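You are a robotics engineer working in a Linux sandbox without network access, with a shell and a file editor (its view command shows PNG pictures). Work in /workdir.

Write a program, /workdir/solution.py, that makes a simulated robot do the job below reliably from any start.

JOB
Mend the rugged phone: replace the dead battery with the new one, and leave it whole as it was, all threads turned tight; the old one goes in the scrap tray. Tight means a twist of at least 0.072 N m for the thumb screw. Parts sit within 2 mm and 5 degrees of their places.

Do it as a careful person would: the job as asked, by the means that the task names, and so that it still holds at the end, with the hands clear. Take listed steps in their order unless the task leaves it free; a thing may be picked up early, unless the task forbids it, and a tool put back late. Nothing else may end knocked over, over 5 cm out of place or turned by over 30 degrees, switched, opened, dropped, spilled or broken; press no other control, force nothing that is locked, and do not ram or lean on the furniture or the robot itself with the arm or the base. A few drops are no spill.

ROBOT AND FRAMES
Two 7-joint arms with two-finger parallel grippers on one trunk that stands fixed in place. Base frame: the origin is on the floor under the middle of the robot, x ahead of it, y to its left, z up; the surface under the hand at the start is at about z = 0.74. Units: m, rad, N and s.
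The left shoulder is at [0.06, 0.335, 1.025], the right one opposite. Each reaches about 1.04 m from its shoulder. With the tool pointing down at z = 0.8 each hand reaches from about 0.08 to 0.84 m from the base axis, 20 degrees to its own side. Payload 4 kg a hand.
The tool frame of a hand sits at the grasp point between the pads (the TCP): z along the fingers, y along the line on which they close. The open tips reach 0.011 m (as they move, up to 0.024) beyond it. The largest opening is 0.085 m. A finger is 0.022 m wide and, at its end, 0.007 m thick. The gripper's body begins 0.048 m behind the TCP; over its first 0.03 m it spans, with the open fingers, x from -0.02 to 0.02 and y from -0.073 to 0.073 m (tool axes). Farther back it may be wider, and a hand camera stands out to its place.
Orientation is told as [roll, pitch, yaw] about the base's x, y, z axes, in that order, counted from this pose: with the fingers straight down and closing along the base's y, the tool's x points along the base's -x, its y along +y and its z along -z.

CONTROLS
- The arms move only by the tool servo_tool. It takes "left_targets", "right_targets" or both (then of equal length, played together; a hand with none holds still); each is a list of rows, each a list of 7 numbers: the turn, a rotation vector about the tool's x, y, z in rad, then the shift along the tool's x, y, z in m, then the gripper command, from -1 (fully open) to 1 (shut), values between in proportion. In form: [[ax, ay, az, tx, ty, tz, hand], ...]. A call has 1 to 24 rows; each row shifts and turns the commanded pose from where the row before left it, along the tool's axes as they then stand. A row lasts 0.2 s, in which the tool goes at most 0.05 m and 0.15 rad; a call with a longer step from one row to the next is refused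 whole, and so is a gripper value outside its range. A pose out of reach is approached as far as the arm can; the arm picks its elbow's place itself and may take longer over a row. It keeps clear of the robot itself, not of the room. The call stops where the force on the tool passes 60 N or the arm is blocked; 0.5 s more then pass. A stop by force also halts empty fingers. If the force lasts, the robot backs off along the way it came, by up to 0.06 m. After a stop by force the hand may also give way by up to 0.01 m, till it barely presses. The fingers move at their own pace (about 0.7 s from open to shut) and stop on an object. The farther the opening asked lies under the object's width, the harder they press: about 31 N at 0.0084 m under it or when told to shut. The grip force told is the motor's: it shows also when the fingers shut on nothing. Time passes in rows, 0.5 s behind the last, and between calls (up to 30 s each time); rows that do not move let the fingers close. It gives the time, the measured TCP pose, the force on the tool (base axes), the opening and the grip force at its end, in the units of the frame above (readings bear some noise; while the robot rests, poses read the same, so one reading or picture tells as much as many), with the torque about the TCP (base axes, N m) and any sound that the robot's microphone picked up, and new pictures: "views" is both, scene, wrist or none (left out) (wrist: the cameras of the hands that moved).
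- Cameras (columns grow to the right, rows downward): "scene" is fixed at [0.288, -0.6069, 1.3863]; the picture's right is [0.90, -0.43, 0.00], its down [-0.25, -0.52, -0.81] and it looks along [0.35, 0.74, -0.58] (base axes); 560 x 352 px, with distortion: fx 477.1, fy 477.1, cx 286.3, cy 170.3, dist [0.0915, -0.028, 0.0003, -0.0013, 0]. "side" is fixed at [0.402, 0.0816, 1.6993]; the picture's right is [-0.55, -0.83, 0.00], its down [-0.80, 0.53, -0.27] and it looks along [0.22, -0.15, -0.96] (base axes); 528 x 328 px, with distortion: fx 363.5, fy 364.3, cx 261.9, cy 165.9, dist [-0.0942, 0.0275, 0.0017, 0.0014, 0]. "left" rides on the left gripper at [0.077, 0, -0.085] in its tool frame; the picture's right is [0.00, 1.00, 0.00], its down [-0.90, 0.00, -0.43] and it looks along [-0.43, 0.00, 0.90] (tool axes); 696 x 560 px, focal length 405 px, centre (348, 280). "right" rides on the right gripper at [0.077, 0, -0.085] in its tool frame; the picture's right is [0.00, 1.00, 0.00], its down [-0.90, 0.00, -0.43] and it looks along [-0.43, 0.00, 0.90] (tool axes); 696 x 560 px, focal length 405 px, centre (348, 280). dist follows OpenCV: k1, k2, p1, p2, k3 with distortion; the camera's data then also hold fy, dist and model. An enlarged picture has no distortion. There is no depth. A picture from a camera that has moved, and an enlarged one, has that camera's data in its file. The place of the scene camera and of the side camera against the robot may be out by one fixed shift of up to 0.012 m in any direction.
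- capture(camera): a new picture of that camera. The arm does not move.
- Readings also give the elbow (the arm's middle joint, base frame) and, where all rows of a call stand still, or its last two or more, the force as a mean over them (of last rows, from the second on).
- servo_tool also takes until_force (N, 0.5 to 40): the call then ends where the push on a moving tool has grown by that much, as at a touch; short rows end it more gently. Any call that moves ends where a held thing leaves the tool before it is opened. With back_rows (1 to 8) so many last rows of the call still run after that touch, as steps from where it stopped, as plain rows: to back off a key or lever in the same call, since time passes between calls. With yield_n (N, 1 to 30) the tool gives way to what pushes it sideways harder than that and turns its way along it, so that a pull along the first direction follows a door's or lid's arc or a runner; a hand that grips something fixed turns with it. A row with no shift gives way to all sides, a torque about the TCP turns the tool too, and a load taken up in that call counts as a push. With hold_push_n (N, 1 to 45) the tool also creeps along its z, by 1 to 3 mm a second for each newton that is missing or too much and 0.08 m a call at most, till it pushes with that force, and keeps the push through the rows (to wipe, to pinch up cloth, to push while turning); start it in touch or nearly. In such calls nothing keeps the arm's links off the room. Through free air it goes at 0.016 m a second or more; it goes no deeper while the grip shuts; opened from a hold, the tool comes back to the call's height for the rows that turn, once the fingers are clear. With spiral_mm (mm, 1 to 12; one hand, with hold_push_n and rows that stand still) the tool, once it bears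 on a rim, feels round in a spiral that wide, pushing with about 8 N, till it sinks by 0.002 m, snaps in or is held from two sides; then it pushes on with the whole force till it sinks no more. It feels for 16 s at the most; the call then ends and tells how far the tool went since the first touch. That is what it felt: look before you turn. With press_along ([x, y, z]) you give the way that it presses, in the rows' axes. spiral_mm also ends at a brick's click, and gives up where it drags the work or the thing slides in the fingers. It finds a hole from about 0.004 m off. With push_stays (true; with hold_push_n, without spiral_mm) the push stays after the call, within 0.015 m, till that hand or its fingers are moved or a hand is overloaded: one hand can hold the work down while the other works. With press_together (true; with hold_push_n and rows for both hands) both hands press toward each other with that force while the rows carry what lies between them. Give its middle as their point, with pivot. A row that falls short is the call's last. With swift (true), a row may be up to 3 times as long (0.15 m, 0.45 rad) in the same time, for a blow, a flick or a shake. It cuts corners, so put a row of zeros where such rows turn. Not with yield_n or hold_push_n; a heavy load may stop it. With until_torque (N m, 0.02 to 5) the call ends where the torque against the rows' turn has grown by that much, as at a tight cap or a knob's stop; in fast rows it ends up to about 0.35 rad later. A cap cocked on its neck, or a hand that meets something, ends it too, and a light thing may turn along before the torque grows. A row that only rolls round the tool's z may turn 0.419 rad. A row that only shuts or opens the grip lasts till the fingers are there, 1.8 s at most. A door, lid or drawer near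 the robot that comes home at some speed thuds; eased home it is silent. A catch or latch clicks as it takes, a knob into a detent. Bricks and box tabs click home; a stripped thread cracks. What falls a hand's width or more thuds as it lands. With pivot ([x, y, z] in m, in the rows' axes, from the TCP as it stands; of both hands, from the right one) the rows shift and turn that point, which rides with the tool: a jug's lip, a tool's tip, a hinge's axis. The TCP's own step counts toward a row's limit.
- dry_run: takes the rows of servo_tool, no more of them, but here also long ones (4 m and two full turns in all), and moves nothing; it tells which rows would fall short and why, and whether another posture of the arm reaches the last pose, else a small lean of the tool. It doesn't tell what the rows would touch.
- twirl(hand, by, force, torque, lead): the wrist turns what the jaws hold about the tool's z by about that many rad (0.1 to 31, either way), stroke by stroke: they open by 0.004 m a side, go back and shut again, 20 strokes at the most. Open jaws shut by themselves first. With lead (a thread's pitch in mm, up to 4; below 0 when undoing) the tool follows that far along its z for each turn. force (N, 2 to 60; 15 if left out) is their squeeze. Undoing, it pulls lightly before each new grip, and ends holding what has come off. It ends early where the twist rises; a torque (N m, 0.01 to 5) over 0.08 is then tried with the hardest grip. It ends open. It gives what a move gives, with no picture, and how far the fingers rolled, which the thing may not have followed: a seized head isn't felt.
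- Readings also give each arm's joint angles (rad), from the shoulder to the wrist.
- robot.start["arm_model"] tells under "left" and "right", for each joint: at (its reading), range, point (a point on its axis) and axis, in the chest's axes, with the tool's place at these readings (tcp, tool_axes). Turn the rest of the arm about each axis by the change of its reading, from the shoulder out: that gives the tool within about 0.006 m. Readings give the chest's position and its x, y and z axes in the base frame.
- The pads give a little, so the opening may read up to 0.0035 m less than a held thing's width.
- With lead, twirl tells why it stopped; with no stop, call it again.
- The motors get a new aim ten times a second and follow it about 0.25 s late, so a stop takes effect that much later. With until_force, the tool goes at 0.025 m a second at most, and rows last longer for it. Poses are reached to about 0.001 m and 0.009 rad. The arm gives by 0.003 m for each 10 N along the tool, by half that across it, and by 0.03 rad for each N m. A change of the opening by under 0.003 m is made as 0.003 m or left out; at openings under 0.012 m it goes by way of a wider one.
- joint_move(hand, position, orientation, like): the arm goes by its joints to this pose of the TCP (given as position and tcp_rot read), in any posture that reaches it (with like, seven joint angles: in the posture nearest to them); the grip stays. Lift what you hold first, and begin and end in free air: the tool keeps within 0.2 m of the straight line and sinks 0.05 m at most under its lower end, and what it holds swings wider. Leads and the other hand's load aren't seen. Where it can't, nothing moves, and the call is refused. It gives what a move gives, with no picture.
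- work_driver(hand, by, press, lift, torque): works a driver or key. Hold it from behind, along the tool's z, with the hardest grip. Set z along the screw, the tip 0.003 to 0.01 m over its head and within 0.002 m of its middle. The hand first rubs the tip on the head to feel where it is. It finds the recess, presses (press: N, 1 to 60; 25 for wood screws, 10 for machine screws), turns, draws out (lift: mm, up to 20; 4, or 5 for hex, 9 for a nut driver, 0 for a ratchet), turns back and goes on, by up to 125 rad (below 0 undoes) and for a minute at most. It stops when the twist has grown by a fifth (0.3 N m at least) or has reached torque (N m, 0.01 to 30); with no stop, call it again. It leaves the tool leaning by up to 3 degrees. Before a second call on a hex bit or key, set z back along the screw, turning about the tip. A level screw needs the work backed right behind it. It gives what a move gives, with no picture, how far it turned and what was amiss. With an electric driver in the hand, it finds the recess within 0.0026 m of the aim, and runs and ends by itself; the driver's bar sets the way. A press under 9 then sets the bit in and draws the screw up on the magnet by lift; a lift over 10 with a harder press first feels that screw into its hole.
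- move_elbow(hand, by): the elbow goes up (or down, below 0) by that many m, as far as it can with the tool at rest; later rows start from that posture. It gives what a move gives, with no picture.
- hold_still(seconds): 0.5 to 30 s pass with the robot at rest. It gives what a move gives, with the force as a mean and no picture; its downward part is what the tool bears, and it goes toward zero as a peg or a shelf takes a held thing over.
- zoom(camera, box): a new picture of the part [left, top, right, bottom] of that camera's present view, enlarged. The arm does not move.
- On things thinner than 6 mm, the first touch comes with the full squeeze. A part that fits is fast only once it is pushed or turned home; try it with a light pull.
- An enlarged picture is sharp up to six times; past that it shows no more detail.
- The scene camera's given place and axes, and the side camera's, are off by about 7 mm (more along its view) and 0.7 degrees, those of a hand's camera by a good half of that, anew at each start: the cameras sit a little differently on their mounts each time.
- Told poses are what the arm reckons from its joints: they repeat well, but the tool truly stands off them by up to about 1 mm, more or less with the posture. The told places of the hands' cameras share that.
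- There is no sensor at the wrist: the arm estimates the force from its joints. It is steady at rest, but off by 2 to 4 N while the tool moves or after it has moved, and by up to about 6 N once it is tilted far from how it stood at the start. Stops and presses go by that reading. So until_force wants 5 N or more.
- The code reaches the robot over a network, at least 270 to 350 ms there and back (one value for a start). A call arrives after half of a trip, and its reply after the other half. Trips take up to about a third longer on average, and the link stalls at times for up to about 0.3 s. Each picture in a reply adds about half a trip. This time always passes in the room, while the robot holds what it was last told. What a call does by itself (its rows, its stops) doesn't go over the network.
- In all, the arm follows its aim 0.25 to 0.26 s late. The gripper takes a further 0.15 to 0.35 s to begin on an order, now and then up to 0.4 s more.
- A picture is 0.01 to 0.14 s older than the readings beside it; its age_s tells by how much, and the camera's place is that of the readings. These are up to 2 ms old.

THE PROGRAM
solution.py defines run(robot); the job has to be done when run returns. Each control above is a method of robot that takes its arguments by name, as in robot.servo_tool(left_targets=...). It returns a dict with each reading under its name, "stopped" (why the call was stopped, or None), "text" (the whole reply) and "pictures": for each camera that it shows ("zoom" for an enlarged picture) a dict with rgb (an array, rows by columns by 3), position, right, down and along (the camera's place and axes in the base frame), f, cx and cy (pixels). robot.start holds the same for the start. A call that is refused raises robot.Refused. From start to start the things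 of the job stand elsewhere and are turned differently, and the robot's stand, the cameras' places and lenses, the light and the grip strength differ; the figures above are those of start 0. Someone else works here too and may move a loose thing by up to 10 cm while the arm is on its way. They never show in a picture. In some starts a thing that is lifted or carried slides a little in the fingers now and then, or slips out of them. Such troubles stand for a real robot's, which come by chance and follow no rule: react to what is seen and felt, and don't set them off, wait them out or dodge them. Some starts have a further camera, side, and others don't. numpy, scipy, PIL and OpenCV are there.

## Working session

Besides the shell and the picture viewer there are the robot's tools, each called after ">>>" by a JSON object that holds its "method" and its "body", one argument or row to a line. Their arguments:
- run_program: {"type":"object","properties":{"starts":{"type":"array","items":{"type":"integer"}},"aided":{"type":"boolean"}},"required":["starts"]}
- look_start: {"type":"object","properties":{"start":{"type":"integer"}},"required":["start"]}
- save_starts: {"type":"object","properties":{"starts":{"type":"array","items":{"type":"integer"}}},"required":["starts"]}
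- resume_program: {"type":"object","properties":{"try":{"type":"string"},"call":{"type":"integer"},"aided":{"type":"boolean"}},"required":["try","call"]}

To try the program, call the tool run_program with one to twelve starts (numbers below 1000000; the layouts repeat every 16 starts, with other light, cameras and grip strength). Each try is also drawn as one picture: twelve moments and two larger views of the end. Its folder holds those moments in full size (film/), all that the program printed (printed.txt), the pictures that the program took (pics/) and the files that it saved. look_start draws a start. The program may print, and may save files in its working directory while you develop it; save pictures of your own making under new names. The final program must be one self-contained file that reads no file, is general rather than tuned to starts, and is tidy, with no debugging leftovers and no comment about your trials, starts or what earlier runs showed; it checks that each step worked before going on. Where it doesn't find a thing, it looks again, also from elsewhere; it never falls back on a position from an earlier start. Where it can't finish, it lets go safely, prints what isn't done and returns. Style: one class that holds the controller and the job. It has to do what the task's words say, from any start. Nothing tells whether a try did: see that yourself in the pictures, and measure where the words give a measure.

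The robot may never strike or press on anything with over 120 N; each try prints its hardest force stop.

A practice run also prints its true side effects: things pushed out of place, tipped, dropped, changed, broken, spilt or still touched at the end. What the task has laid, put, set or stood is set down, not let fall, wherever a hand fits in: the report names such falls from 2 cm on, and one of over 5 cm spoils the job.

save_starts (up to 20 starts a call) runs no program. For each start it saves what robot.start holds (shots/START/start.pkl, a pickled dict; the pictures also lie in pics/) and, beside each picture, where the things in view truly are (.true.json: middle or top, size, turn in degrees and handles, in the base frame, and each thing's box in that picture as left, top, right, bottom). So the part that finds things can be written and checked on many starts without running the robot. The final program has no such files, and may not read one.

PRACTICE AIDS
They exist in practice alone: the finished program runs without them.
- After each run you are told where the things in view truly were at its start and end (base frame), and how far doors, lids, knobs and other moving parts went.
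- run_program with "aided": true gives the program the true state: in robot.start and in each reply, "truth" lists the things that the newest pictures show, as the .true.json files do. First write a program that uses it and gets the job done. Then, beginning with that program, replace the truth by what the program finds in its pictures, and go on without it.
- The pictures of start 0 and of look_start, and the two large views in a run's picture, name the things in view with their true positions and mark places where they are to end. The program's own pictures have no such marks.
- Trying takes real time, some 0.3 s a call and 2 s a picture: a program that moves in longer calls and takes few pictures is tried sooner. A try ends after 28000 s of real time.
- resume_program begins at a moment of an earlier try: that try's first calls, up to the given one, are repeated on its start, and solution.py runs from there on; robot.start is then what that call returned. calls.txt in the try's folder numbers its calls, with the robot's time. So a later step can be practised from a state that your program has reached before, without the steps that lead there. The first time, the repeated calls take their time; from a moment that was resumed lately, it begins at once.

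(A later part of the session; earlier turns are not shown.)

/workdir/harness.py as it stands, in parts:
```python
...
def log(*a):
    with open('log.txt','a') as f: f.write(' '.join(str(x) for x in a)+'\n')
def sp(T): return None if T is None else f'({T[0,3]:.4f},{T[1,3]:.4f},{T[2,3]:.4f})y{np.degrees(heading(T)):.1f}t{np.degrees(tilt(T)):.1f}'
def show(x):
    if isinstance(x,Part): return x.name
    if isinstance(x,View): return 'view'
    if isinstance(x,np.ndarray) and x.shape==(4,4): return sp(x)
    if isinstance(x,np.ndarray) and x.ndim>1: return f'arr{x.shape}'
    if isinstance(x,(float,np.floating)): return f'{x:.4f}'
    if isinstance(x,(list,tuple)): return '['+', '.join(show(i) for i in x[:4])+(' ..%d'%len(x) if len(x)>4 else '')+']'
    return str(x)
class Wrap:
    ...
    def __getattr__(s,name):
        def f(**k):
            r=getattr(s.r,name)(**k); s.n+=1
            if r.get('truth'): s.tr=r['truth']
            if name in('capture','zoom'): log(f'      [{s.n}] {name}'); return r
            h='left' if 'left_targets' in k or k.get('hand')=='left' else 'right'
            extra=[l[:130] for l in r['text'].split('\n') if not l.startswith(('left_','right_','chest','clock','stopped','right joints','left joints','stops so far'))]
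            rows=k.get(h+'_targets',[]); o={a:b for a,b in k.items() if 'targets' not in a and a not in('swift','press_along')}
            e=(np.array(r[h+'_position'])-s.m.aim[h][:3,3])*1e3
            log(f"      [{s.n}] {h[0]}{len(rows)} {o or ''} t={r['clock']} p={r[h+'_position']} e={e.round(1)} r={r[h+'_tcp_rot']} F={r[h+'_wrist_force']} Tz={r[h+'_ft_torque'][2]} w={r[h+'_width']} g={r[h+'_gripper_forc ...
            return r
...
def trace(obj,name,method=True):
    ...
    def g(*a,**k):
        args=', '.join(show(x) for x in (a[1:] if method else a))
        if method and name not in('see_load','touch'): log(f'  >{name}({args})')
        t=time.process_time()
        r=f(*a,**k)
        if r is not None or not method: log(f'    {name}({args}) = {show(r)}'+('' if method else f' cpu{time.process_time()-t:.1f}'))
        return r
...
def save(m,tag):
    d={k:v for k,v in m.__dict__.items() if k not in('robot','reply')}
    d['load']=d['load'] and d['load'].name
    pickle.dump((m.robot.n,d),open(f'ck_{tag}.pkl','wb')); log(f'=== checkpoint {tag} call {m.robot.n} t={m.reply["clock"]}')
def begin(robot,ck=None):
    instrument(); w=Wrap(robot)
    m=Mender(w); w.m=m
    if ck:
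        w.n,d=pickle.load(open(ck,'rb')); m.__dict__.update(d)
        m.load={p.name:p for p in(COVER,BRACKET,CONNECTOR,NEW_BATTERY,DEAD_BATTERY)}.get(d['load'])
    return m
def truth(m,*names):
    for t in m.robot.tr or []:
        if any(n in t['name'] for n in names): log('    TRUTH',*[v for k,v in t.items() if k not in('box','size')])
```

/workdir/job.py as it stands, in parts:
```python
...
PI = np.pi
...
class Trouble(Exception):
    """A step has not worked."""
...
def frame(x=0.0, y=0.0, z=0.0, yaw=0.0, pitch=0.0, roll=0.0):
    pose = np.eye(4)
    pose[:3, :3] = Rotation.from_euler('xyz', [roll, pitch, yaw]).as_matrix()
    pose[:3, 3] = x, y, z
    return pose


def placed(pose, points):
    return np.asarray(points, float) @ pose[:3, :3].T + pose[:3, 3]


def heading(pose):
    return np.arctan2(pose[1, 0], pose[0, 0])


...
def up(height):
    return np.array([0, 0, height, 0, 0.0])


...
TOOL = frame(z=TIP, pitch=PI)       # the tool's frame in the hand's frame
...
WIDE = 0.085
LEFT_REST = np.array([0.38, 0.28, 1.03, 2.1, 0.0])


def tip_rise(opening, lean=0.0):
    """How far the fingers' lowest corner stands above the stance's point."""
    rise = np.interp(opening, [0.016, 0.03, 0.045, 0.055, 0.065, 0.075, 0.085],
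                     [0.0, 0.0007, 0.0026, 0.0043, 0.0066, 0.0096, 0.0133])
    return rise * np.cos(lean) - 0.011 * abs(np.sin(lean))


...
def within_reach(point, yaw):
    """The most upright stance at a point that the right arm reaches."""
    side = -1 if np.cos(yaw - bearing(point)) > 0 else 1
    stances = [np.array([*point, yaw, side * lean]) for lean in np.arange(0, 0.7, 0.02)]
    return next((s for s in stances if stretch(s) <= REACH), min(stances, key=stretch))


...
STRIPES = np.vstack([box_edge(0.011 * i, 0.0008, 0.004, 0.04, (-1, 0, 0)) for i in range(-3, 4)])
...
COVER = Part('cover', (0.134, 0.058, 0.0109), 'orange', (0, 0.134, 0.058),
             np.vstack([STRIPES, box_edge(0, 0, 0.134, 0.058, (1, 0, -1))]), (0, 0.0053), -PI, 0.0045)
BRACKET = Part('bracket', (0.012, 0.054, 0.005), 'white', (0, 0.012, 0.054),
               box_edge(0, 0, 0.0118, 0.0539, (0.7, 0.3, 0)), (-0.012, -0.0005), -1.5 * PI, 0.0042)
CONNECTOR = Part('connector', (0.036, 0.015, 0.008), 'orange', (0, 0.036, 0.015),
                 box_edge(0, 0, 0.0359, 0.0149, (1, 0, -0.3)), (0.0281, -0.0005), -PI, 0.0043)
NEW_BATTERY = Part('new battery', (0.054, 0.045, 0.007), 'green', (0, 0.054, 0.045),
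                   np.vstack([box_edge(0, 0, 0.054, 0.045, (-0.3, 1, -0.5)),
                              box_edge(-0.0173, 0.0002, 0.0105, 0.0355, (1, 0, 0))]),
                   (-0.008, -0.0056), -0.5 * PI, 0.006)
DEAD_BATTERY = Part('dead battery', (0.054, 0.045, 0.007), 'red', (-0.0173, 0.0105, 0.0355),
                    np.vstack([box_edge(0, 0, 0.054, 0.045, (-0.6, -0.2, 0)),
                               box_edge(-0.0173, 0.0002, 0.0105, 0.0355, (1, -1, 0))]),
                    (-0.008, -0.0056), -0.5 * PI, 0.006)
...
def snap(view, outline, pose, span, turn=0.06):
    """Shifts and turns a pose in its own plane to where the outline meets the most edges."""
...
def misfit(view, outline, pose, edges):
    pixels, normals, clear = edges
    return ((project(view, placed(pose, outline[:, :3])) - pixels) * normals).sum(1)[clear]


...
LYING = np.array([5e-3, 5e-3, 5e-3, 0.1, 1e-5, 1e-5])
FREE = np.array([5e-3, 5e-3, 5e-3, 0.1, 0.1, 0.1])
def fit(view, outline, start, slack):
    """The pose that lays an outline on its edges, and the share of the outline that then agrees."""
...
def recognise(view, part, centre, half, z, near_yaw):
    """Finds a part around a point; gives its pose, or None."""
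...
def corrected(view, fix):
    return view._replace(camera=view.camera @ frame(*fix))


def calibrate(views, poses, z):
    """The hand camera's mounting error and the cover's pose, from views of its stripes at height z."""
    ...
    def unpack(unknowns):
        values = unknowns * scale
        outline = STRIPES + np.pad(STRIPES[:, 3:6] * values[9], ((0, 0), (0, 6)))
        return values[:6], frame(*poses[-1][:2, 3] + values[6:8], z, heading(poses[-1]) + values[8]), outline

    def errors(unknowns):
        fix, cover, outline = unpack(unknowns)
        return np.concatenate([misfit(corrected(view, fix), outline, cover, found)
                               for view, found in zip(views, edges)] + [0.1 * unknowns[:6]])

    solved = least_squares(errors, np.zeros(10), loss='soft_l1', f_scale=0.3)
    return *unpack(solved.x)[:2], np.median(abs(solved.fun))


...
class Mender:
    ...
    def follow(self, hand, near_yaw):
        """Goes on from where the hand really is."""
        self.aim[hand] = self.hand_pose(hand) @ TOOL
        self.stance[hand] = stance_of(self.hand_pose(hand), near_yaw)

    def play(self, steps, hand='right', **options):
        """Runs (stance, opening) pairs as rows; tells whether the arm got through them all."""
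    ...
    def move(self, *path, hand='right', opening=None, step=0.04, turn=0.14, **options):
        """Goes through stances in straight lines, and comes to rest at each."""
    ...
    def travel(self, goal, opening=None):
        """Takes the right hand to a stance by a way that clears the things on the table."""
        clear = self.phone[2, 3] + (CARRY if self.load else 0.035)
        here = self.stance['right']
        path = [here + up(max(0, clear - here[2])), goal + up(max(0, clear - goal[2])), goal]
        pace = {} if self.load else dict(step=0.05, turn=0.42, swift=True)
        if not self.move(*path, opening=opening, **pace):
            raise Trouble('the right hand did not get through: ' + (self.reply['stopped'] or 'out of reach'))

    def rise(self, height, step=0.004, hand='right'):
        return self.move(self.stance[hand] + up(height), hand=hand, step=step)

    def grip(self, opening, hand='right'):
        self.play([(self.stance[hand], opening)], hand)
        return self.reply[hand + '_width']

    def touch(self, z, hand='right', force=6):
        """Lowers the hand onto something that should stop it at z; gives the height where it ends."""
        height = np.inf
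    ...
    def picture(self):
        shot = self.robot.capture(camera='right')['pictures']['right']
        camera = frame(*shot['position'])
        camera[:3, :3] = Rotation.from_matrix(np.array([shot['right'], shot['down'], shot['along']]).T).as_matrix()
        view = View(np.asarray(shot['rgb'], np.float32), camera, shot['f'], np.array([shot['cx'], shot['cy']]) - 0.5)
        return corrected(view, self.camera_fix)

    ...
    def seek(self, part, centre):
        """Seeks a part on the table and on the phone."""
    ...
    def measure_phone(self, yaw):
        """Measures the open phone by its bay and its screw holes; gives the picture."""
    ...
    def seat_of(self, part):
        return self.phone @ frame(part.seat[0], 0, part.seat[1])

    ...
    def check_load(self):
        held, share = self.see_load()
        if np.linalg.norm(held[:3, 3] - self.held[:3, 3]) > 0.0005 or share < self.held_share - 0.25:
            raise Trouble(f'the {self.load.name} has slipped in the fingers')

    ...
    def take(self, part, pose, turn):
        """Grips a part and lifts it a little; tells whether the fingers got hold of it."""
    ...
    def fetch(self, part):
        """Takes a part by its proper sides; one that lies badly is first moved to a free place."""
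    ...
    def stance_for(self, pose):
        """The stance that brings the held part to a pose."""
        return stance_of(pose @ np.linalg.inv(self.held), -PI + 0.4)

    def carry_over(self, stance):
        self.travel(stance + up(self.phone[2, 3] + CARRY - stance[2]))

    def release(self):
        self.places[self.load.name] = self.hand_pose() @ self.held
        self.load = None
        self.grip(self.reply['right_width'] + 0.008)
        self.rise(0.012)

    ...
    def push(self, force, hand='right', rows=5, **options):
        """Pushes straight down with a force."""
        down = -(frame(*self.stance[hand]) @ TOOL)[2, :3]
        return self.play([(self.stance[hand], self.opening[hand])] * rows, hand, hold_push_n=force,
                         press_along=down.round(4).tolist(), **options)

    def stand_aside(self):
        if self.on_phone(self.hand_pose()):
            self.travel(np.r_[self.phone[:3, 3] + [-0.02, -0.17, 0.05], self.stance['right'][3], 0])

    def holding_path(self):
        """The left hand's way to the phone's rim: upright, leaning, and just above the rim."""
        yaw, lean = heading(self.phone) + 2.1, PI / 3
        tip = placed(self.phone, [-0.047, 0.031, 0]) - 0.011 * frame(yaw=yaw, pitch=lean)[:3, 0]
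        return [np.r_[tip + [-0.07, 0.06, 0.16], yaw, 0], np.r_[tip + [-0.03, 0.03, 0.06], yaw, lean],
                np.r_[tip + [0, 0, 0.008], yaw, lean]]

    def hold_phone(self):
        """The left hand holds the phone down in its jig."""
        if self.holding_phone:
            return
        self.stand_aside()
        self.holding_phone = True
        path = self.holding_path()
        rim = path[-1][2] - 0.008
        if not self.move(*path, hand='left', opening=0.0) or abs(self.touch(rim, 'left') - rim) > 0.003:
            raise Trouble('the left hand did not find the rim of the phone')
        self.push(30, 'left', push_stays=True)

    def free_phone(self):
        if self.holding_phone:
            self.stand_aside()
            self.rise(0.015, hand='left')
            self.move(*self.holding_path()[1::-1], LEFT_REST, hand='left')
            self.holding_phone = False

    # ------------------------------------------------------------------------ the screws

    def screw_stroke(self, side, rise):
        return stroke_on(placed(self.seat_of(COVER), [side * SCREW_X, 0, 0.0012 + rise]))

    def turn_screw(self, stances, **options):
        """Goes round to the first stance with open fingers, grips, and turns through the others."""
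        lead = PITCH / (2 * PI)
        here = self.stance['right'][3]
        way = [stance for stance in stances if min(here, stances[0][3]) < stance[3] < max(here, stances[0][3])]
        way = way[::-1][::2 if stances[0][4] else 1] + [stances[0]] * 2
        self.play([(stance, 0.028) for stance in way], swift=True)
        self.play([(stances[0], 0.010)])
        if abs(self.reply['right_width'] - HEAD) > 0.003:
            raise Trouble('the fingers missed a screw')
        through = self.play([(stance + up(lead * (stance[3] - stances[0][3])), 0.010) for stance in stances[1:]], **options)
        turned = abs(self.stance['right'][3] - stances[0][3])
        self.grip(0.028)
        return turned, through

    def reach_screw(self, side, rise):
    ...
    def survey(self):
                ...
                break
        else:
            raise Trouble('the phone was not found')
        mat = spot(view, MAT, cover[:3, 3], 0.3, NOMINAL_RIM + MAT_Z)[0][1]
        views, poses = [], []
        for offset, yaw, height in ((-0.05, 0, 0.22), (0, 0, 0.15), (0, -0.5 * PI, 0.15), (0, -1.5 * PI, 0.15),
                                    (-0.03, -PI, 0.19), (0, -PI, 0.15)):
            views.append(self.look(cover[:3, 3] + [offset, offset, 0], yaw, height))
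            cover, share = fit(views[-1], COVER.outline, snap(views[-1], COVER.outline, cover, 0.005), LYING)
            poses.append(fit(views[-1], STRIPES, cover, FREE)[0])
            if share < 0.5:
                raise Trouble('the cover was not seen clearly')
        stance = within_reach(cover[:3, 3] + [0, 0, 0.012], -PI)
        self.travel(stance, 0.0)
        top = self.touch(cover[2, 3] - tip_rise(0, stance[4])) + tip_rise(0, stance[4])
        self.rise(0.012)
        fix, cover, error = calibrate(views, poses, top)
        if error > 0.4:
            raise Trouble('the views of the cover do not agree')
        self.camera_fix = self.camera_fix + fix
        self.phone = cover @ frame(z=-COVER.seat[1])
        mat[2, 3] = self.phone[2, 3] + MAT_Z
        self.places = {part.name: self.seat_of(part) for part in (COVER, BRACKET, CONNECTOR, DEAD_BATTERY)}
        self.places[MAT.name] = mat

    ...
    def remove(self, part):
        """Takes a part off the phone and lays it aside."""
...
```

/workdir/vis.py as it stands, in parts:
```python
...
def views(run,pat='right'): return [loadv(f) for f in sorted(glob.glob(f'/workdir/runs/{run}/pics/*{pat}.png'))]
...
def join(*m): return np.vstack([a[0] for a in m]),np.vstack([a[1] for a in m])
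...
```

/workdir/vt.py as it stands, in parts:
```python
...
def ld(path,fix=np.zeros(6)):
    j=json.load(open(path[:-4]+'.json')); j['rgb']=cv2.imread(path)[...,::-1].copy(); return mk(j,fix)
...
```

```bash
cd /workdir && python3 - <<'EOF'
s=open('job.py').read()
def rep(a,b,n=1):
    global s
    assert s.count(a)>=1,a
    s=s.replace(a,b)
rep("""LEFT_REST = np.array([0.38, 0.28, 1.03, 2.1, 0.0])
""","""LEFT_REST = np.array([0.38, 0.28, 1.03, 2.1, 0.0])
RESTING, HOLDING = [0.2, 0.1, 0, 1.8, 0, 1.3, 0.8], [0.35, 0.85, 0, 2.1, 0.6, -0.95, -0.1]   # left joints, elbow in
""")
rep('''            raise Trouble('the right hand did not get through: ' + (self.reply['stopped'] or 'out of reach'))
''','''            raise Trouble('the right hand did not get through: ' + (self.reply['stopped'] or 'out of reach'))
        self.aim['right'][:3, 3] += 0.4 * (self.reply['right_position'] - self.aim['right'][:3, 3])

    def swing_left(self, stance, posture):
        """Takes the left hand to a stance by its joints, into a given posture."""
        self.reply = self.robot.joint_move(hand='left', position=(frame(*stance) @ TOOL)[:3, 3].tolist(),
                                           orientation=[0.0, float(stance[4]), float(stance[3])], like=posture)
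        self.follow('left', stance[3])
        if self.reply['stopped']:
            raise Trouble('the left hand did not get through: ' + self.reply['stopped'])
''')
a=s.index("    def holding_path(self):"); b=s.index("    # ------------------------------------------------------------------------ the screws")
s=s[:a]+'''    def hold_phone(self):
        """The left hand holds the phone down in its jig, leaning out of the right hand's way."""
        if self.holding_phone:
            return
        self.stand_aside()
        self.holding_phone = True
        yaw, lean = heading(self.phone) + 2.25, PI / 3
        on_rim = np.r_[placed(self.phone, [-0.047, 0.031, 0]) - 0.011 * frame(yaw=yaw, pitch=lean)[:3, 0], yaw, lean]
        self.swing_left(on_rim + up(0.08), HOLDING)
        if not self.move(on_rim + up(0.008), hand='left') or abs(self.touch(on_rim[2], 'left') - on_rim[2]) > 0.003:
            raise Trouble('the left hand did not find the rim of the phone')
        self.push(30, 'left', push_stays=True)

    def free_phone(self):
        if self.holding_phone:
            self.stand_aside()
            self.rise(self.phone[2, 3] + 0.09 - self.stance['left'][2], 0.02, 'left')
            self.swing_left(LEFT_REST, RESTING)
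            self.holding_phone = False

'''+s[b:]
rep('''        way = way[::-1][::2 if stances[0][4] else 1] + [stances[0]] * 2
        self.play([(stance, 0.028) for stance in way], swift=True)
        self.play([(stances[0], 0.010)])
''','''        way = way[::-1][::2 if stances[0][4] else 1] + [stances[0]] * 2
        self.play([(stance, 0.028) for stance in way] + [(stances[0], 0.010)], swift=True)
''')
rep('''        through = self.play([(stance + up(lead * (stance[3] - stances[0][3])), 0.010) for stance in stances[1:]], **options)
        turned = abs(self.stance['right'][3] - stances[0][3])
        self.grip(0.028)
        return turned, through
''','''        steps = [(stance + up(lead * (stance[3] - stances[0][3])), 0.010) for stance in stances[1:]]
        through = self.play(steps + [(steps[-1][0], 0.028)], **options)
        if not through:
            self.grip(0.028)
        return abs(self.stance['right'][3] - stances[0][3]), through
''')
rep('''            cover, share = fit(views[-1], COVER.outline, snap(views[-1], COVER.outline, cover, 0.005), LYING)
            poses.append(fit(views[-1], STRIPES, cover, FREE)[0])
            if share < 0.5:
                raise Trouble('the cover was not seen clearly')
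        stance = within_reach(cover[:3, 3] + [0, 0, 0.012], -PI)
''','''            seen = recognise(views[-1], COVER, cover[:3, 3], 0.02, cover[2, 3], 0)
            if seen is None:
                raise Trouble('the cover was not seen clearly')
            poses.append(fit(views[-1], STRIPES, seen, FREE)[0])
        stance = within_reach([*np.mean(poses, 0)[:2, 3], cover[2, 3] + 0.015], -PI)
''')
rep("top = self.touch(cover[2, 3] - tip_rise(0, stance[4]))","top = self.touch(cover[2, 3] - 0.002 - tip_rise(0, stance[4]))")
rep('''        return np.concatenate([misfit(corrected(view, fix), outline, cover, found)
                               for view, found in zip(views, edges)] + [0.1 * unknowns[:6]])

    solved = least_squares(errors, np.zeros(10), loss='soft_l1', f_scale=0.3)
    return *unpack(solved.x)[:2], np.median(abs(solved.fun))
''','''        return [misfit(corrected(view, fix), outline, cover, found) for view, found in zip(views, edges)]

    solved = least_squares(lambda unknowns: np.concatenate(errors(unknowns) + [0.1 * unknowns[:6]]),
                           np.zeros(10), loss='soft_l1', f_scale=0.3).x
    return *unpack(solved)[:2], max(np.median(abs(error)) for error in errors(solved))
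''')
rep("if error > 0.4:","if error > 0.5:")
open('job.py','w').write(s)
h=open('harness.py').read()
h=h.replace("(r['stopped'] or '')[:100]","(r['stopped'] or '').replace('the force on the tool changed by as much as was asked','FORCE').replace('stopped in ','').replace('; the commanded pose is now the measured pose','')[:160]")
h=h.replace("args=', '.join(show(x) for x in (a[1:] if method else a))","args=', '.join(show(x) for x in (a[1:] if method else a))[:70]")
open('harness.py','w').write(h)
EOF
cat > t5.py <<'EOF'
from vt import *
import job
for run in ('025_start1','025_start4'):
    F=sorted(glob.glob(f'runs/{run}/pics/*right.png'))
    V=[ld(f) for f in F[:7]]
    cover=recognise(V[0],COVER,(0.64,-0.05),0.2,0.7743,0); poses=[]
    for v in V[1:]:
        t=time.process_time(); seen=recognise(v,COVER,cover[:3,3],0.02,cover[2,3],0); poses.append(fit(v,STRIPES,seen,FREE)[0]); print(sp(seen),sp(poses[-1]),round(time.process_time()-t,2))
    fix,c,e=calibrate(V[1:],poses,0.7752); print(fix,sp(c),e)
    for v in V[1:]: print('   ',sp(fit(corrected(v,fix),STRIPES,c,LYING)[0]))
EOF
python3 t5.py
```

```text
(0.6170,-0.0227,0.7744) yaw 0.5 tilt 0.0 (0.6184,-0.0222,0.7707) yaw 0.4 tilt 1.1 1.02
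(0.6165,-0.0221,0.7739) yaw 0.5 tilt 0.0 (0.6181,-0.0215,0.7716) yaw 0.4 tilt 0.7 1.03
(0.6172,-0.0222,0.7732) yaw 0.5 tilt 0.0 (0.6175,-0.0221,0.7724) yaw 0.5 tilt 0.7 1.05
(0.6187,-0.0193,0.7731) yaw 0.5 tilt 0.0 (0.6188,-0.0195,0.7727) yaw 0.5 tilt 0.4 1.04
(0.6196,-0.0236,0.7726) yaw 0.6 tilt 0.0 (0.6196,-0.0236,0.7723) yaw 0.5 tilt 0.4 1.08
(0.6211,-0.0206,0.7736) yaw 0.5 tilt 0.0 (0.6209,-0.0204,0.7727) yaw 0.5 tilt 0.4 1.05
[ 0.0001  0.0033 -0.0013  0.0053  0.0022  0.0028] (0.6192,-0.0215,0.7752) yaw 0.3 tilt 0.0 0.20769871666864237
    (0.6195,-0.0214,0.7745) yaw 0.2 tilt 0.0
    (0.6194,-0.0213,0.7750) yaw 0.2 tilt 0.0
    (0.6193,-0.0217,0.7752) yaw 0.3 tilt 0.0
    (0.6192,-0.0214,0.7751) yaw 0.3 tilt 0.0
    (0.6192,-0.0217,0.7747) yaw 0.3 tilt 0.0
    (0.6192,-0.0211,0.7753) yaw 0.2 tilt 0.0Traceback (most recent call last):
  File "/workdir/t5.py", line 8, in <module>
    t=time.process_time(); seen=recognise(v,COVER,cover[:3,3],0.02,cover[2,3],0); poses.append(fit(v,STRIPES,seen,FREE)[0]); print(sp(seen),sp(poses[-1]),round(time.process_time()-t,2))
                                                  ~~~~~^^^^^^
TypeError: 'NoneType' object is not subscriptable
```

```bash
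cd /workdir && sed -i 's/F\[:7\]/F[1:8]/' t5.py && python3 t5.py
```

```text
(0.6165,-0.0221,0.7739) yaw 0.5 tilt 0.0 (0.6181,-0.0215,0.7716) yaw 0.3 tilt 0.7 1.06
(0.6172,-0.0222,0.7732) yaw 0.5 tilt 0.0 (0.6175,-0.0221,0.7724) yaw 0.5 tilt 0.7 1.08
(0.6187,-0.0193,0.7731) yaw 0.5 tilt 0.0 (0.6188,-0.0195,0.7727) yaw 0.5 tilt 0.4 1.04
(0.6196,-0.0236,0.7726) yaw 0.6 tilt 0.0 (0.6196,-0.0236,0.7723) yaw 0.5 tilt 0.4 1.11
(0.6211,-0.0206,0.7736) yaw 0.5 tilt 0.0 (0.6209,-0.0204,0.7727) yaw 0.5 tilt 0.4 1.07
(0.6214,-0.0211,0.7729) yaw 0.5 tilt 0.0 (0.6212,-0.0211,0.7723) yaw 0.5 tilt 0.5 1.08
[-0.0001  0.0036 -0.0014  0.0077  0.0028  0.0045] (0.6193,-0.0215,0.7752) yaw 0.1 tilt 0.0 0.32658231888740386
    (0.6196,-0.0213,0.7748) yaw 0.1 tilt 0.0
    (0.6194,-0.0217,0.7751) yaw 0.2 tilt 0.0
    (0.6192,-0.0215,0.7752) yaw 0.1 tilt 0.0
    (0.6191,-0.0216,0.7748) yaw 0.2 tilt 0.0
    (0.6193,-0.0212,0.7752) yaw 0.1 tilt 0.0
    (0.6192,-0.0215,0.7749) yaw 0.2 tilt 0.0
(0.7168,-0.0651,0.7774) yaw 0.5 tilt 0.0 (0.7172,-0.0649,0.7768) yaw 0.5 tilt 0.4 1.08
(0.7178,-0.0659,0.7770) yaw 0.5 tilt 0.0 (0.7179,-0.0660,0.7769) yaw 0.6 tilt 0.5 1.08
(0.7214,-0.0696,0.7769) yaw 0.5 tilt 0.0 (0.7214,-0.0695,0.7769) yaw 0.5 tilt 0.1 1.06
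(0.7140,-0.0691,0.7769) yaw 0.4 tilt 0.0 (0.7140,-0.0691,0.7768) yaw 0.6 tilt 0.5 1.1
(0.7174,-0.0733,0.7773) yaw 0.6 tilt 0.0 (0.7174,-0.0732,0.7772) yaw 0.5 tilt 0.2 1.06
(0.7175,-0.0731,0.7773) yaw 0.5 tilt 0.0 (0.7175,-0.0730,0.7772) yaw 0.5 tilt 0.1 1.09
[-0.0029 -0.0013  0.0014  0.0084 -0.005  -0.0024] (0.7177,-0.0695,0.7752) yaw -0.0 tilt 0.0 0.13519572527630214
    (0.7177,-0.0695,0.7752) yaw -0.1 tilt 0.0
    (0.7177,-0.0697,0.7751) yaw -0.1 tilt 0.0
    (0.7177,-0.0694,0.7753) yaw -0.0 tilt 0.0
    (0.7177,-0.0695,0.7752) yaw -0.0 tilt 0.0
    (0.7178,-0.0696,0.7756) yaw 0.0 tilt 0.0
    (0.7178,-0.0693,0.7756) yaw -0.0 tilt 0.0
```

```bash
cd /workdir && sed -i 's/if error > 0.5:/if error > 1:/' job.py && cat > solution.py <<'EOF'
import sys; sys.path.insert(0,'/workdir')
from harness import *
def run(robot):
    m=begin(robot,'/workdir/runs/025_start1/ck_cover.pkl')
    m.measure_phone(-PI); log(sp(m.phone))
    m.remove(BRACKET); m.picture(); save(m,'bracket'); truth(m,'bracket','phone')
    m.remove(CONNECTOR); m.free_phone(); save(m,'connector'); truth(m,'conn','phone')
    m.measure_phone(-PI/2); log(sp(m.phone))
    m.take(DEAD_BATTERY,m.seat_of(DEAD_BATTERY),DEAD_BATTERY.turn)
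    st=m.stance_for(frame(0.618,0.17,0.751)); m.carry_over(st); m.picture(); m.touch(st[2]); m.release()
    m.measure_phone(-PI/2); log(sp(m.phone))
    m.places[NEW_BATTERY.name]=m.seek(NEW_BATTERY,m.places['mat'][:3,3])
    m.fetch(NEW_BATTERY)
    m.carry_over(m.stance_for(m.seat_of(NEW_BATTERY))); m.check_load()
    save(m,'newbat')
EOF
```

```text
(no output)
```

>>> {"method": "resume_program", "body": {
  "try": "runs/025_start1",
  "call": 101,
  "aided": true
}}

```text
start 1: the program crashed; ended at 464 s after 74 calls; force stops 0; side effects: fix battery is still touched; picture: runs/026_start1/film.png
truly, at the start (base frame, m): new battery middle [0.627, -0.194, 0.747], turned -125.0 degrees; back cover middle [0.619, -0.02, 0.769], turned -90.0 degrees; thumb screw middle [0.56, -0.02, 0.775], turned -90.0 degrees; thumb screw middle [0.678, -0.02, 0.775], turned -90.0 degrees; fix scrap top [0.618, 0.17, 0.744], turned -90.0 degrees; scrap tray middle [0.618, 0.17, 0.755], turned -90.0 degrees; rugged phone middle [0.628, -0.02, 0.762], turned -90.0 degrees; leaflet middle [0.846, -0.051, 0.873], turned -84.0 degrees
truly, at the end (base frame, m): new battery middle [0.609, -0.021, 0.795], turned -90.0 degrees; back cover middle [0.445, -0.188, 0.745], turned -90.0 degrees; battery connector middle [0.685, -0.254, 0.748], turned -85.0 degrees; battery bracket middle [0.638, -0.266, 0.747], turned -90.0 degrees; thumb screw middle [0.386, -0.187, 0.751], turned -23.0 degrees; thumb screw middle [0.504, -0.187, 0.751], turned -18.0 degrees; dead battery middle [0.595, 0.146, 0.747], turned -89.0 degrees; fix scrap top [0.618, 0.17, 0.744], turned -90.0 degrees; rugged phone middle [0.628, -0.021, 0.762], turned -90.0 degrees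; scrap tray middle [0.618, 0.17, 0.755], turned -90.0 degrees; leaflet middle [0.846, -0.051, 0.873], turned -84.0 degrees
Traceback (most recent call last):
  File "solution.py", line 14, in run
    m.carry_over(m.stance_for(m.seat_of(NEW_BATTERY))); m.check_load()
                                                        ~~~~~~~~~~~~^^
  File "/workdir/harness.py", line 38, in g
    r=f(*a,**k)
  File "/workdir/job.py", line 564, in check_load
    raise Trouble(f'the {self.load.name} has slipped in the fingers')
job.Trouble: the new battery has slipped in the fingers
```

```bash
cd /workdir && cut -c1-270 runs/026_start1/log.txt
```

```text
  >measure_phone(-3.1416)
      [102] r10  t=302.9 p=[0.6135, -0.0211, 0.8346] e=[-0.2  0.4 -0.1] r=[-0.002, 0.002, -3.136] F=[-0.6, 0.2, 0.3] Tz=-0.03 w=0.0848 g=0.0   
      [103] capture
    measure_phone(-3.1416) = view
(0.6196,-0.0223,0.7697)y0.1t0.0
  >remove(bracket)
  >choose_spots(bracket)
      [104] r10  t=307.6 p=[0.5927, -0.2189, 0.9191] e=[-0.6 -0.4 -0.1] r=[-0.003, -0.003, -0.217] F=[1.7, 0.1, 0.1] Tz=0.01 w=0.0848 g=0.0   
      [105] capture
    free_spots(view, [ 0.639  -0.2287  0.7442], 0.1700, 0.7442, [0.0700, 0.0700], blu) = [[ 0.639  -0.2667  0.7442], [ 0.699  -0.2547  0.7442], [ 0.579  -0.2547  0.7442]] cpu0.3
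  >hold_phone()
  >swing_left([0.576  0.0043 0.8592 2.2524 1.0472], [0.3500, 0.8500, 0, 2.1000 ..7])
      [106] l0 {'hand': 'left', 'position': [0.5629059088758532, 0.020464244696679703, 0.8712262842133811], 'orientation': [0.0, 1.0471975511965976, 2.252364408607509], 'like': [0.35, 0.85, 0, 2.1, 0.6, -0.95, -0.1]} t=315.8 p=[0.5627, 0.0206, 0.871] e=[ 182.7 -259.4 -1
      [107] l4  t=317.4 p=[0.5631, 0.0202, 0.7997] e=[ 0.2 -0.3  0.5] r=[0.002, 1.053, 2.255] F=[0.2, 0.5, -0.8] Tz=0.03 w=0.0 g=26.1 elb=[0.3909, 0.2381, 1.2669] j7=-0.009  
      [108] l10 {'until_force': 6} t=320.1 p=[0.563, 0.0196, 0.7911] e=[ 0.1 -0.9  8.8] r=[0.002, 1.053, 2.253] F=[-0.3, 0.2, 0.4] Tz=-0.02 w=0.0 g=21.8 elb=[0.397, 0.2361, 1.2591] j7=0.005 row 9 (left hand): FORCE; the commanded pose now lies on the row's line, as far 
    touch(0.7792, left) = 0.7792
  >push(30, left)
      [109] l6 {'hold_push_n': 30, 'push_stays': True} t=322.2 p=[0.563, 0.0194, 0.7905] e=[ 0.  -0.2 -0.6] r=[-0.008, 1.086, 2.241] F=[-10.8, 7.6, 31.2] Tz=-0.04 w=0.0 g=22.2 elb=[0.4039, 0.2381, 1.249] j7=0.031  
    push(30, left) = True
  >find(bracket)
  >measure(bracket, (0.6073,-0.0216,0.7692)y0.1t0.0)
      [110] r14  t=327.8 p=[0.6064, -0.0162, 0.8337] e=[-0.9 -0.2 -0.5] r=[-0.003, 0.007, 1.576] F=[0.2, -0.7, -0.1] Tz=0.12 w=0.0848 g=0.1   
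      [111] capture
    match(view, bracket, (0.6073,-0.0216,0.7692)y0.1t0.0) = [(0.6076,-0.0221,0.7694)y0.2t0.0, 1.0000] cpu0.1
    measure(bracket, (0.6073,-0.0216,0.7692)y0.1t0.0) = (0.6076,-0.0221,0.7694)y0.2t0.0
    find(bracket) = (0.6076,-0.0221,0.7694)y0.2t0.0
  >take(bracket, (0.6076,-0.0221,0.7694)y0.2t0.0, -4.7124)
      [112] r5  t=330.5 p=[0.6073, -0.0224, 0.7999] e=[-0.3 -0.3 -0. ] r=[-0.005, 0.007, 1.578] F=[-0.5, 0.0, -0.5] Tz=-0.18 w=0.0211 g=0.1   
      [113] r12 {'until_force': 6} t=333.5 p=[0.6077, -0.0228, 0.7883] e=[ 0.1 -0.7  9.4] r=[-0.005, 0.007, 1.58] F=[0.8, 1.1, 0.2] Tz=-0.13 w=0.0211 g=0.0  row 10 (right hand): FORCE; the commanded pose now lies on the row's line, as far along as the tool got 
    touch(0.7640) = 0.7643
      [114] r3  t=335.1 p=[0.6076, -0.022, 0.7882] e=[-0.1  0.1 -1.1] r=[0.002, 0.002, 1.571] F=[-0.3, 0.1, -2.1] Tz=-0.13 w=0.0211 g=0.0   
      [115] r1  t=336.6 p=[0.6074, -0.0219, 0.7891] e=[-0.3  0.2 -0.2] r=[0.0, 0.003, 1.571] F=[-0.6, -0.3, -0.8] Tz=-0.04 w=0.012 g=27.4   
      [116] capture
    see_load() = [(0.0001,-0.0006,0.0041)y-89.9t0.2, 0.7273]
      [117] r6  t=339.5 p=[0.6074, -0.0221, 0.7966] e=[-0.3 -0.  -0.7] r=[0.002, 0.002, 1.571] F=[-1.0, -0.3, -0.8] Tz=0.04 w=0.012 g=27.8   ['heard: pop']
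    take(bracket, (0.6076,-0.0221,0.7694)y0.2t0.0, -4.7124) = True
  >put_down()
      [118] r12  t=342.8 p=[0.637, -0.2667, 0.8114] e=[-1.4  0.  -1.3] r=[0.002, 0.003, 1.571] F=[-0.1, -0.4, 0.6] Tz=-0.12 w=0.012 g=27.4   
      [119] r3  t=344.4 p=[0.6375, -0.2666, 0.7823] e=[-0.9  0.2 -0.8] r=[0.0, 0.002, 1.571] F=[0.1, -1.2, -1.2] Tz=-0.12 w=0.012 g=27.9   
      [120] r13 {'until_force': 6} t=347.6 p=[0.6374, -0.267, 0.7691] e=[-1.  -0.2  9. ] r=[0.0, 0.002, 1.571] F=[-1.5, -0.5, 0.7] Tz=-0.02 w=0.012 g=27.7  row 11 (right hand): FORCE; the commanded pose now lies on the row's line, as far along as the tool got 
    touch(0.7451) = 0.7451
  >release()
      [121] r1  t=349.1 p=[0.6376, -0.267, 0.7683] e=[ 0.2  0.  -0.8] r=[0.0, 0.002, 1.571] F=[0.6, -0.2, -0.2] Tz=-0.02 w=0.02 g=0.1   
      [122] r5  t=351.1 p=[0.6374, -0.2662, 0.7815] e=[0.  0.8 0.4] r=[0.0, 0.002, 1.571] F=[-1.1, 0.7, -1.2] Tz=-0.02 w=0.02 g=0.1   
  >find(bracket)
  >measure(bracket, (0.6380,-0.2669,0.7492)y0.1t0.1)
      [123] r6  t=353.2 p=[0.6381, -0.2611, 0.8143] e=[0.1 0.3 0.1] r=[-0.002, -0.002, 1.571] F=[0.0, 1.1, -0.2] Tz=0.01 w=0.0848 g=0.1   
      [124] capture
    match(view, bracket, (0.6380,-0.2669,0.7492)y0.1t0.1) = [(0.6380,-0.2689,0.7517)y0.2t0.0, 0.9848] cpu0.1
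    measure(bracket, (0.6380,-0.2669,0.7492)y0.1t0.1) = (0.6380,-0.2689,0.7517)y0.2t0.0
    find(bracket) = (0.6380,-0.2689,0.7517)y0.2t0.0
      [125] capture
=== checkpoint bracket call 125 t=353.2
    TRUTH battery bracket [0.638, -0.266, 0.747] -90.0 0 [0.744, 0.749]
    TRUTH rugged phone [0.629, -0.021, 0.762] -90.0 0 [0.752, 0.771]
  >remove(connector)
  >choose_spots(connector)
      [126] r16  t=360.0 p=[0.594, -0.2181, 0.9192] e=[ 0.7  0.4 -0. ] r=[-0.002, 0.0, -0.222] F=[-0.1, -0.3, -0.6] Tz=0.07 w=0.0848 g=0.1   
      [127] capture
    free_spots(view, [ 0.639  -0.2287  0.7442], 0.1700, 0.7442, [0.0700, 0.0700], blu) = [[ 0.685  -0.2547  0.7442], [ 0.593  -0.2607  0.7442], [ 0.627  -0.3787  0.7442]] cpu0.3
  >hold_phone()
  >find(connector)
  >measure(connector, (0.6474,-0.0215,0.7692)y0.1t0.0)
      [128] r11  t=365.0 p=[0.6422, -0.0217, 0.8343] e=[ 0.4 -0.2  0.1] r=[-0.005, -0.003, 3.14] F=[-0.6, 1.3, 1.4] Tz=0.25 w=0.0848 g=0.0   
      [129] capture
    match(view, connector, (0.6474,-0.0215,0.7692)y0.1t0.0) = [(0.6475,-0.0224,0.7690)y0.1t0.0, 0.9808] cpu0.2
    measure(connector, (0.6474,-0.0215,0.7692)y0.1t0.0) = (0.6475,-0.0224,0.7690)y0.1t0.0
    find(connector) = (0.6475,-0.0224,0.7690)y0.1t0.0
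  >take(connector, (0.6475,-0.0224,0.7690)y0.1t0.0, -3.1416)
      [130] r4  t=367.5 p=[0.6478, -0.0219, 0.7994] e=[ 0.2  0.5 -0.4] r=[-0.003, -0.002, 3.14] F=[0.5, -0.6, -0.5] Tz=0.12 w=0.0243 g=0.1   
      [131] r14 {'until_force': 6} t=370.5 p=[0.6481, -0.022, 0.7881] e=[ 0.5  0.4 12.3] r=[-0.003, -0.002, 3.14] F=[-0.7, -0.3, 3.4] Tz=0.14 w=0.0243 g=0.1  row 11 (right hand): FORCE; the commanded pose now lies on the row's line, as far along as the tool got 
      [132] r8 {'until_force': 6} t=372.4 p=[0.6481, -0.0223, 0.7881] e=[ 0.  -0.3 12.3] r=[0.0, 0.0, 3.14] F=[-0.7, 1.8, 10.7] Tz=-0.06 w=0.0243 g=0.1  row 5 (right hand): FORCE; the commanded pose now lies on the row's line, as far along as the tool got 
    touch(0.7608) = 0.7641
      [133] r2  t=373.6 p=[0.6473, -0.0226, 0.7884] e=[-0.2 -0.3 -0.8] r=[0.002, 0.0, -3.134] F=[-0.6, 0.6, 0.7] Tz=0.04 w=0.0243 g=0.1   
      [134] r1  t=375.1 p=[0.6466, -0.0206, 0.7895] e=[-0.9  1.7  0.3] r=[-0.003, 0.0, -3.134] F=[-3.0, 2.8, 0.2] Tz=0.01 w=0.0152 g=22.1   
      [135] capture
    see_load() = [(-0.0007,0.0006,0.0037)y174.5t0.2, 0.5769]
      [136] r6  t=377.9 p=[0.6472, -0.0226, 0.7967] e=[-0.3 -0.3 -0.5] r=[0.002, 0.002, -3.134] F=[-0.2, 0.1, -0.7] Tz=-0.13 w=0.0152 g=22.9   ['heard: pop']
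    take(connector, (0.6475,-0.0224,0.7690)y0.1t0.0, -3.1416) = True
  >put_down()
      [137] r11  t=381.1 p=[0.6844, -0.2544, 0.8126] e=[ 0.3 -0.4 -0.1] r=[0.003, 0.0, -3.044] F=[1.0, -1.0, 0.5] Tz=-0.04 w=0.0152 g=22.6   
      [138] r2  t=382.3 p=[0.6843, -0.2541, 0.7869] e=[ 0.1 -0.   0.4] r=[0.003, 0.0, -3.044] F=[-0.2, 0.9, -0.9] Tz=0.01 w=0.0147 g=22.2   
      [139] r13 {'until_force': 6} t=385.6 p=[0.684, -0.2535, 0.7724] e=[-0.2  0.6  8.9] r=[0.002, 0.0, -3.044] F=[-0.5, 0.4, 2.3] Tz=0.09 w=0.0147 g=23.1  row 11 (right hand): FORCE; the commanded pose now lies on the row's line, as far along as the tool got 
    touch(0.7485) = 0.7484
  >release()
      [140] r2  t=387.3 p=[0.6845, -0.2543, 0.7724] e=[ 0.5 -0.8  0. ] r=[0.003, 0.002, -3.044] F=[0.1, -0.7, -0.2] Tz=-0.03 w=0.0232 g=0.1   
      [141] r5  t=389.9 p=[0.6849, -0.2537, 0.7837] e=[ 0.9 -0.2 -0.7] r=[0.002, 0.0, -3.044] F=[-0.3, -1.1, -2.1] Tz=-0.07 w=0.0232 g=0.1   
  >find(connector)
  >measure(connector, (0.6848,-0.2541,0.7521)y0.1t0.3)
      [142] r6  t=392.1 p=[0.6805, -0.2544, 0.8162] e=[ 1.3 -0.3 -0.9] r=[0.002, 0.002, -3.135] F=[-0.3, -1.0, -0.3] Tz=-0.11 w=0.0851 g=0.2   
      [143] capture
    match(view, connector, (0.6848,-0.2541,0.7521)y0.1t0.3) = [(0.6851,-0.2558,0.7528)y5.6t0.0, 1.0000] cpu0.2
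    measure(connector, (0.6848,-0.2541,0.7521)y0.1t0.3) = (0.6851,-0.2558,0.7528)y5.6t0.0
    find(connector) = (0.6851,-0.2558,0.7528)y5.6t0.0
  >free_phone()
      [144] l7  t=395.1 p=[0.5649, 0.0183, 0.8471] e=[  1.8  -1.3 -23.8] r=[0.01, 1.051, 2.257] F=[0.6, -0.3, -0.8] Tz=0.11 w=0.0 g=25.8 elb=[0.359, 0.2571, 1.3121] j7=-0.077  
  >swing_left([0.38 0.28 1.03 2.1  0.  ], [0.2000, 0.1000, 0, 1.8000 ..7])
      [145] l0 {'hand': 'left', 'position': [0.38, 0.28, 1.054], 'orientation': [0.0, 0.0, 2.1], 'like': [0.2, 0.1, 0, 1.8, 0, 1.3, 0.8]} t=402.6 p=[0.3802, 0.28, 1.0539] e=[-182.9  260.4  183. ] r=[-0.004, 0.0, 2.096] F=[0.0, -0.9, 0.4] Tz=-0.11 w=0.0 g=25.3 elb=[0.079
=== checkpoint connector call 145 t=402.6
    TRUTH battery connector [0.685, -0.254, 0.748] -85.0 0 [0.744, 0.752]
    TRUTH rugged phone [0.629, -0.021, 0.762] -90.0 0 [0.752, 0.771]
  >measure_phone(-1.5708)
      [146] r11  t=406.5 p=[0.6201, -0.0283, 0.835] e=[ 0.5 -0.5  0.3] r=[-0.005, 0.002, -1.569] F=[-0.3, -0.1, 0.1] Tz=-0.01 w=0.0851 g=0.1   
      [147] capture
    measure_phone(-1.5708) = view
(0.6199,-0.0227,0.7697)y0.1t0.0
  >take(dead battery, (0.6119,-0.0227,0.7641)y0.1t0.0, -1.5708)
      [148] r4  t=409.0 p=[0.6116, -0.0231, 0.7891] e=[-0.3 -0.4  0.2] r=[-0.005, 0.002, -1.569] F=[-0.9, 0.5, 0.1] Tz=-0.08 w=0.0632 g=0.0   
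      [149] r13 {'until_force': 6} t=412.2 p=[0.612, -0.023, 0.7753] e=[ 0.1 -0.3  9.3] r=[-0.005, 0.002, -1.569] F=[-3.2, -1.4, 1.6] Tz=0.02 w=0.0632 g=0.1  row 12 (right hand): FORCE; the commanded pose now lies on the row's line, as far along as the tool got 
    touch(0.7510) = 0.7513
      [150] r4  t=413.9 p=[0.6116, -0.0222, 0.7777] e=[-0.3  0.6 -0.3] r=[0.003, -0.004, -1.569] F=[-0.7, 0.7, -0.4] Tz=-0.04 w=0.0632 g=0.0   
      [151] r1  t=415.6 p=[0.6115, -0.0223, 0.7775] e=[-0.4  0.5 -0.5] r=[0.002, -0.004, -1.569] F=[-0.7, 0.3, 0.0] Tz=-0.05 w=0.0541 g=26.5   
      [152] capture
    see_load() = [(-0.0001,0.0004,0.0106)y89.9t0.3, 0.3200]
      [153] r6  t=418.4 p=[0.6114, -0.0224, 0.7861] e=[-0.5  0.4  0.1] r=[0.003, -0.004, -1.569] F=[-0.5, -1.7, -2.2] Tz=-0.04 w=0.0541 g=26.4   
    take(dead battery, (0.6119,-0.0227,0.7641)y0.1t0.0, -1.5708) = True
      [154] r10  t=421.3 p=[0.584, 0.1412, 0.8116] e=[-1.2  0.6 -1.1] r=[0.002, -0.004, -1.569] F=[-0.1, -0.4, -0.7] Tz=0.0 w=0.0541 g=26.0   
      [155] capture
      [156] r24 {'until_force': 6} t=426.1 p=[0.5854, 0.1405, 0.7906] e=[ 0.2  0.  19.1] r=[0.002, -0.004, -1.569] F=[-2.5, -0.4, 1.0] Tz=-0.01 w=0.0541 g=25.8  row 17 (right hand): FORCE; the commanded pose now lies on the row's line, as far along as the tool got 
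      [157] r21 {'until_force': 6} t=428.2 p=[0.5854, 0.1405, 0.7906] e=[-0.   0.  35.2] r=[0.002, -0.004, -1.569] F=[-2.2, -0.9, 1.4] Tz=0.01 w=0.0541 g=25.9  row 6 (right hand): FORCE; the commanded pose now lies on the row's line, as far along as the tool got 
    touch(0.7404) = 0.7666
  >release()
      [158] r2  t=430.4 p=[0.5854, 0.1405, 0.7907] e=[0.  0.  0.1] r=[0.002, -0.004, -1.569] F=[-2.0, -0.5, 0.7] Tz=-0.01 w=0.0624 g=0.1   
      [159] r5  t=432.2 p=[0.585, 0.1403, 0.8022] e=[-0.4 -0.2 -0.4] r=[0.002, -0.004, -1.569] F=[0.0, 1.2, -0.1] Tz=-0.22 w=0.0624 g=0.2   
  >measure_phone(-1.5708)
      [160] r9  t=434.9 p=[0.62, -0.0285, 0.8346] e=[ 0.1 -0.2 -0.1] r=[0.002, -0.004, -1.569] F=[0.6, 0.3, -0.6] Tz=0.19 w=0.0851 g=0.2   
      [161] capture
    measure_phone(-1.5708) = view
(0.6192,-0.0227,0.7697)y0.0t0.0
  >seek(new battery, [ 0.639  -0.2287  0.7442])
  >free_phone()
      [162] r8  t=438.4 p=[0.5748, -0.2144, 0.9597] e=[ 0.1 -0.   0.5] r=[-0.003, 0.0, -0.216] F=[-2.3, 0.5, 0.4] Tz=0.17 w=0.0851 g=0.0   
      [163] capture
    spot(view, new battery, [ 0.639  -0.2287  0.7442], 0.2000, 0.7512) = [[0.5459, (0.6260,-0.1957,0.7512)y-36.0t0.0], [0.0481, (0.6660,-0.0077,0.7512)y-90.0t0.0], [0.0000, (0.4320,-0.4457,0.7512)y-24.0t0.0]] cpu2.6
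    match(view, new battery, (0.6260,-0.1957,0.7512)y-36.0t0.0) = [(0.6272,-0.1953,0.7512)y-35.2t0.0, 1.0000] cpu0.2
    match(view, new battery, (0.6260,-0.1957,0.7512)y144.0t0.0) = [(0.6270,-0.1952,0.7514)y144.9t0.0, 0.7267] cpu0.2
    recognise(view, new battery, [ 0.639  -0.2287  0.7442], 0.2000, 0.7512, 0.0006) = (0.6272,-0.1953,0.7512)y-35.2t0.0 cpu2.9
  >measure(new battery, (0.6272,-0.1953,0.7512)y-35.2t0.0)
      [164] r8  t=444.8 p=[0.6241, -0.1997, 0.8159] e=[ 0.2  0.1 -0.3] r=[0.0, -0.002, -2.183] F=[-1.2, -0.6, -0.1] Tz=-0.08 w=0.0851 g=0.0   
      [165] capture
    match(view, new battery, (0.6272,-0.1953,0.7512)y-35.2t0.0) = [(0.6274,-0.1951,0.7510)y-35.1t0.0, 1.0000] cpu0.2
    measure(new battery, (0.6272,-0.1953,0.7512)y-35.2t0.0) = (0.6274,-0.1951,0.7510)y-35.1t0.0
    seek(new battery, [ 0.639  -0.2287  0.7442]) = (0.6274,-0.1951,0.7510)y-35.1t0.0
  >fetch(new battery)
  >find(new battery)
  >measure(new battery, (0.6274,-0.1951,0.7510)y-35.1t0.0)
      [166] r6  t=447.8 p=[0.6238, -0.1999, 0.8162] e=[-0.3 -0.3  0.1] r=[0.0, -0.002, -2.183] F=[-1.3, 0.3, 0.5] Tz=0.16 w=0.0851 g=0.0   
      [167] capture
    match(view, new battery, (0.6274,-0.1951,0.7510)y-35.1t0.0) = [(0.6274,-0.1951,0.7510)y-35.0t0.0, 1.0000] cpu0.2
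    measure(new battery, (0.6274,-0.1951,0.7510)y-35.1t0.0) = (0.6274,-0.1951,0.7510)y-35.0t0.0
    find(new battery) = (0.6274,-0.1951,0.7510)y-35.0t0.0
  >take(new battery, (0.6274,-0.1951,0.7510)y-35.0t0.0, -1.5708)
      [168] r7  t=450.8 p=[0.6276, -0.1948, 0.7762] e=[0.3 0.3 0.4] r=[0.0, -0.002, -2.183] F=[0.0, -0.6, 0.5] Tz=0.15 w=0.0632 g=0.1   
      [169] r13 {'until_force': 6} t=454.0 p=[0.627, -0.1955, 0.7621] e=[-0.4 -0.4  9.2] r=[0.0, -0.002, -2.183] F=[0.3, 0.3, 0.8] Tz=0.04 w=0.0632 g=0.3  row 12 (right hand): FORCE; the commanded pose now lies on the row's line, as far along as the tool got 
    touch(0.7378) = 0.7381
      [170] r3  t=455.6 p=[0.6276, -0.1943, 0.7647] e=[ 0.3  0.8 -0.4] r=[0.0, -0.002, -2.175] F=[0.3, -1.0, -0.5] Tz=0.0 w=0.0632 g=0.0   
      [171] r1  t=457.1 p=[0.6275, -0.1943, 0.7646] e=[ 0.2  0.8 -0.5] r=[0.0, -0.002, -2.175] F=[-0.2, -0.4, 0.2] Tz=-0.02 w=0.0541 g=25.6   
      [172] capture
    see_load() = [(0.0004,0.0011,0.0106)y90.0t0.1, 0.8733]
      [173] r6  t=459.8 p=[0.6274, -0.1949, 0.7728] e=[ 0.1  0.2 -0.3] r=[0.0, -0.002, -2.175] F=[-0.3, -0.1, -1.1] Tz=-0.06 w=0.0541 g=26.0   
    take(new battery, (0.6274,-0.1951,0.7510)y-35.0t0.0, -1.5708) = True
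      [174] r10  t=462.7 p=[0.6096, -0.0219, 0.8119] e=[-0.5  0.4 -0.8] r=[0.0, -0.004, -1.569] F=[-0.7, -0.2, 0.2] Tz=0.01 w=0.0541 g=25.1   
  >check_load()
      [175] capture
    see_load() = [(0.0008,0.0001,0.0106)y89.9t0.1, 0.6933]
```

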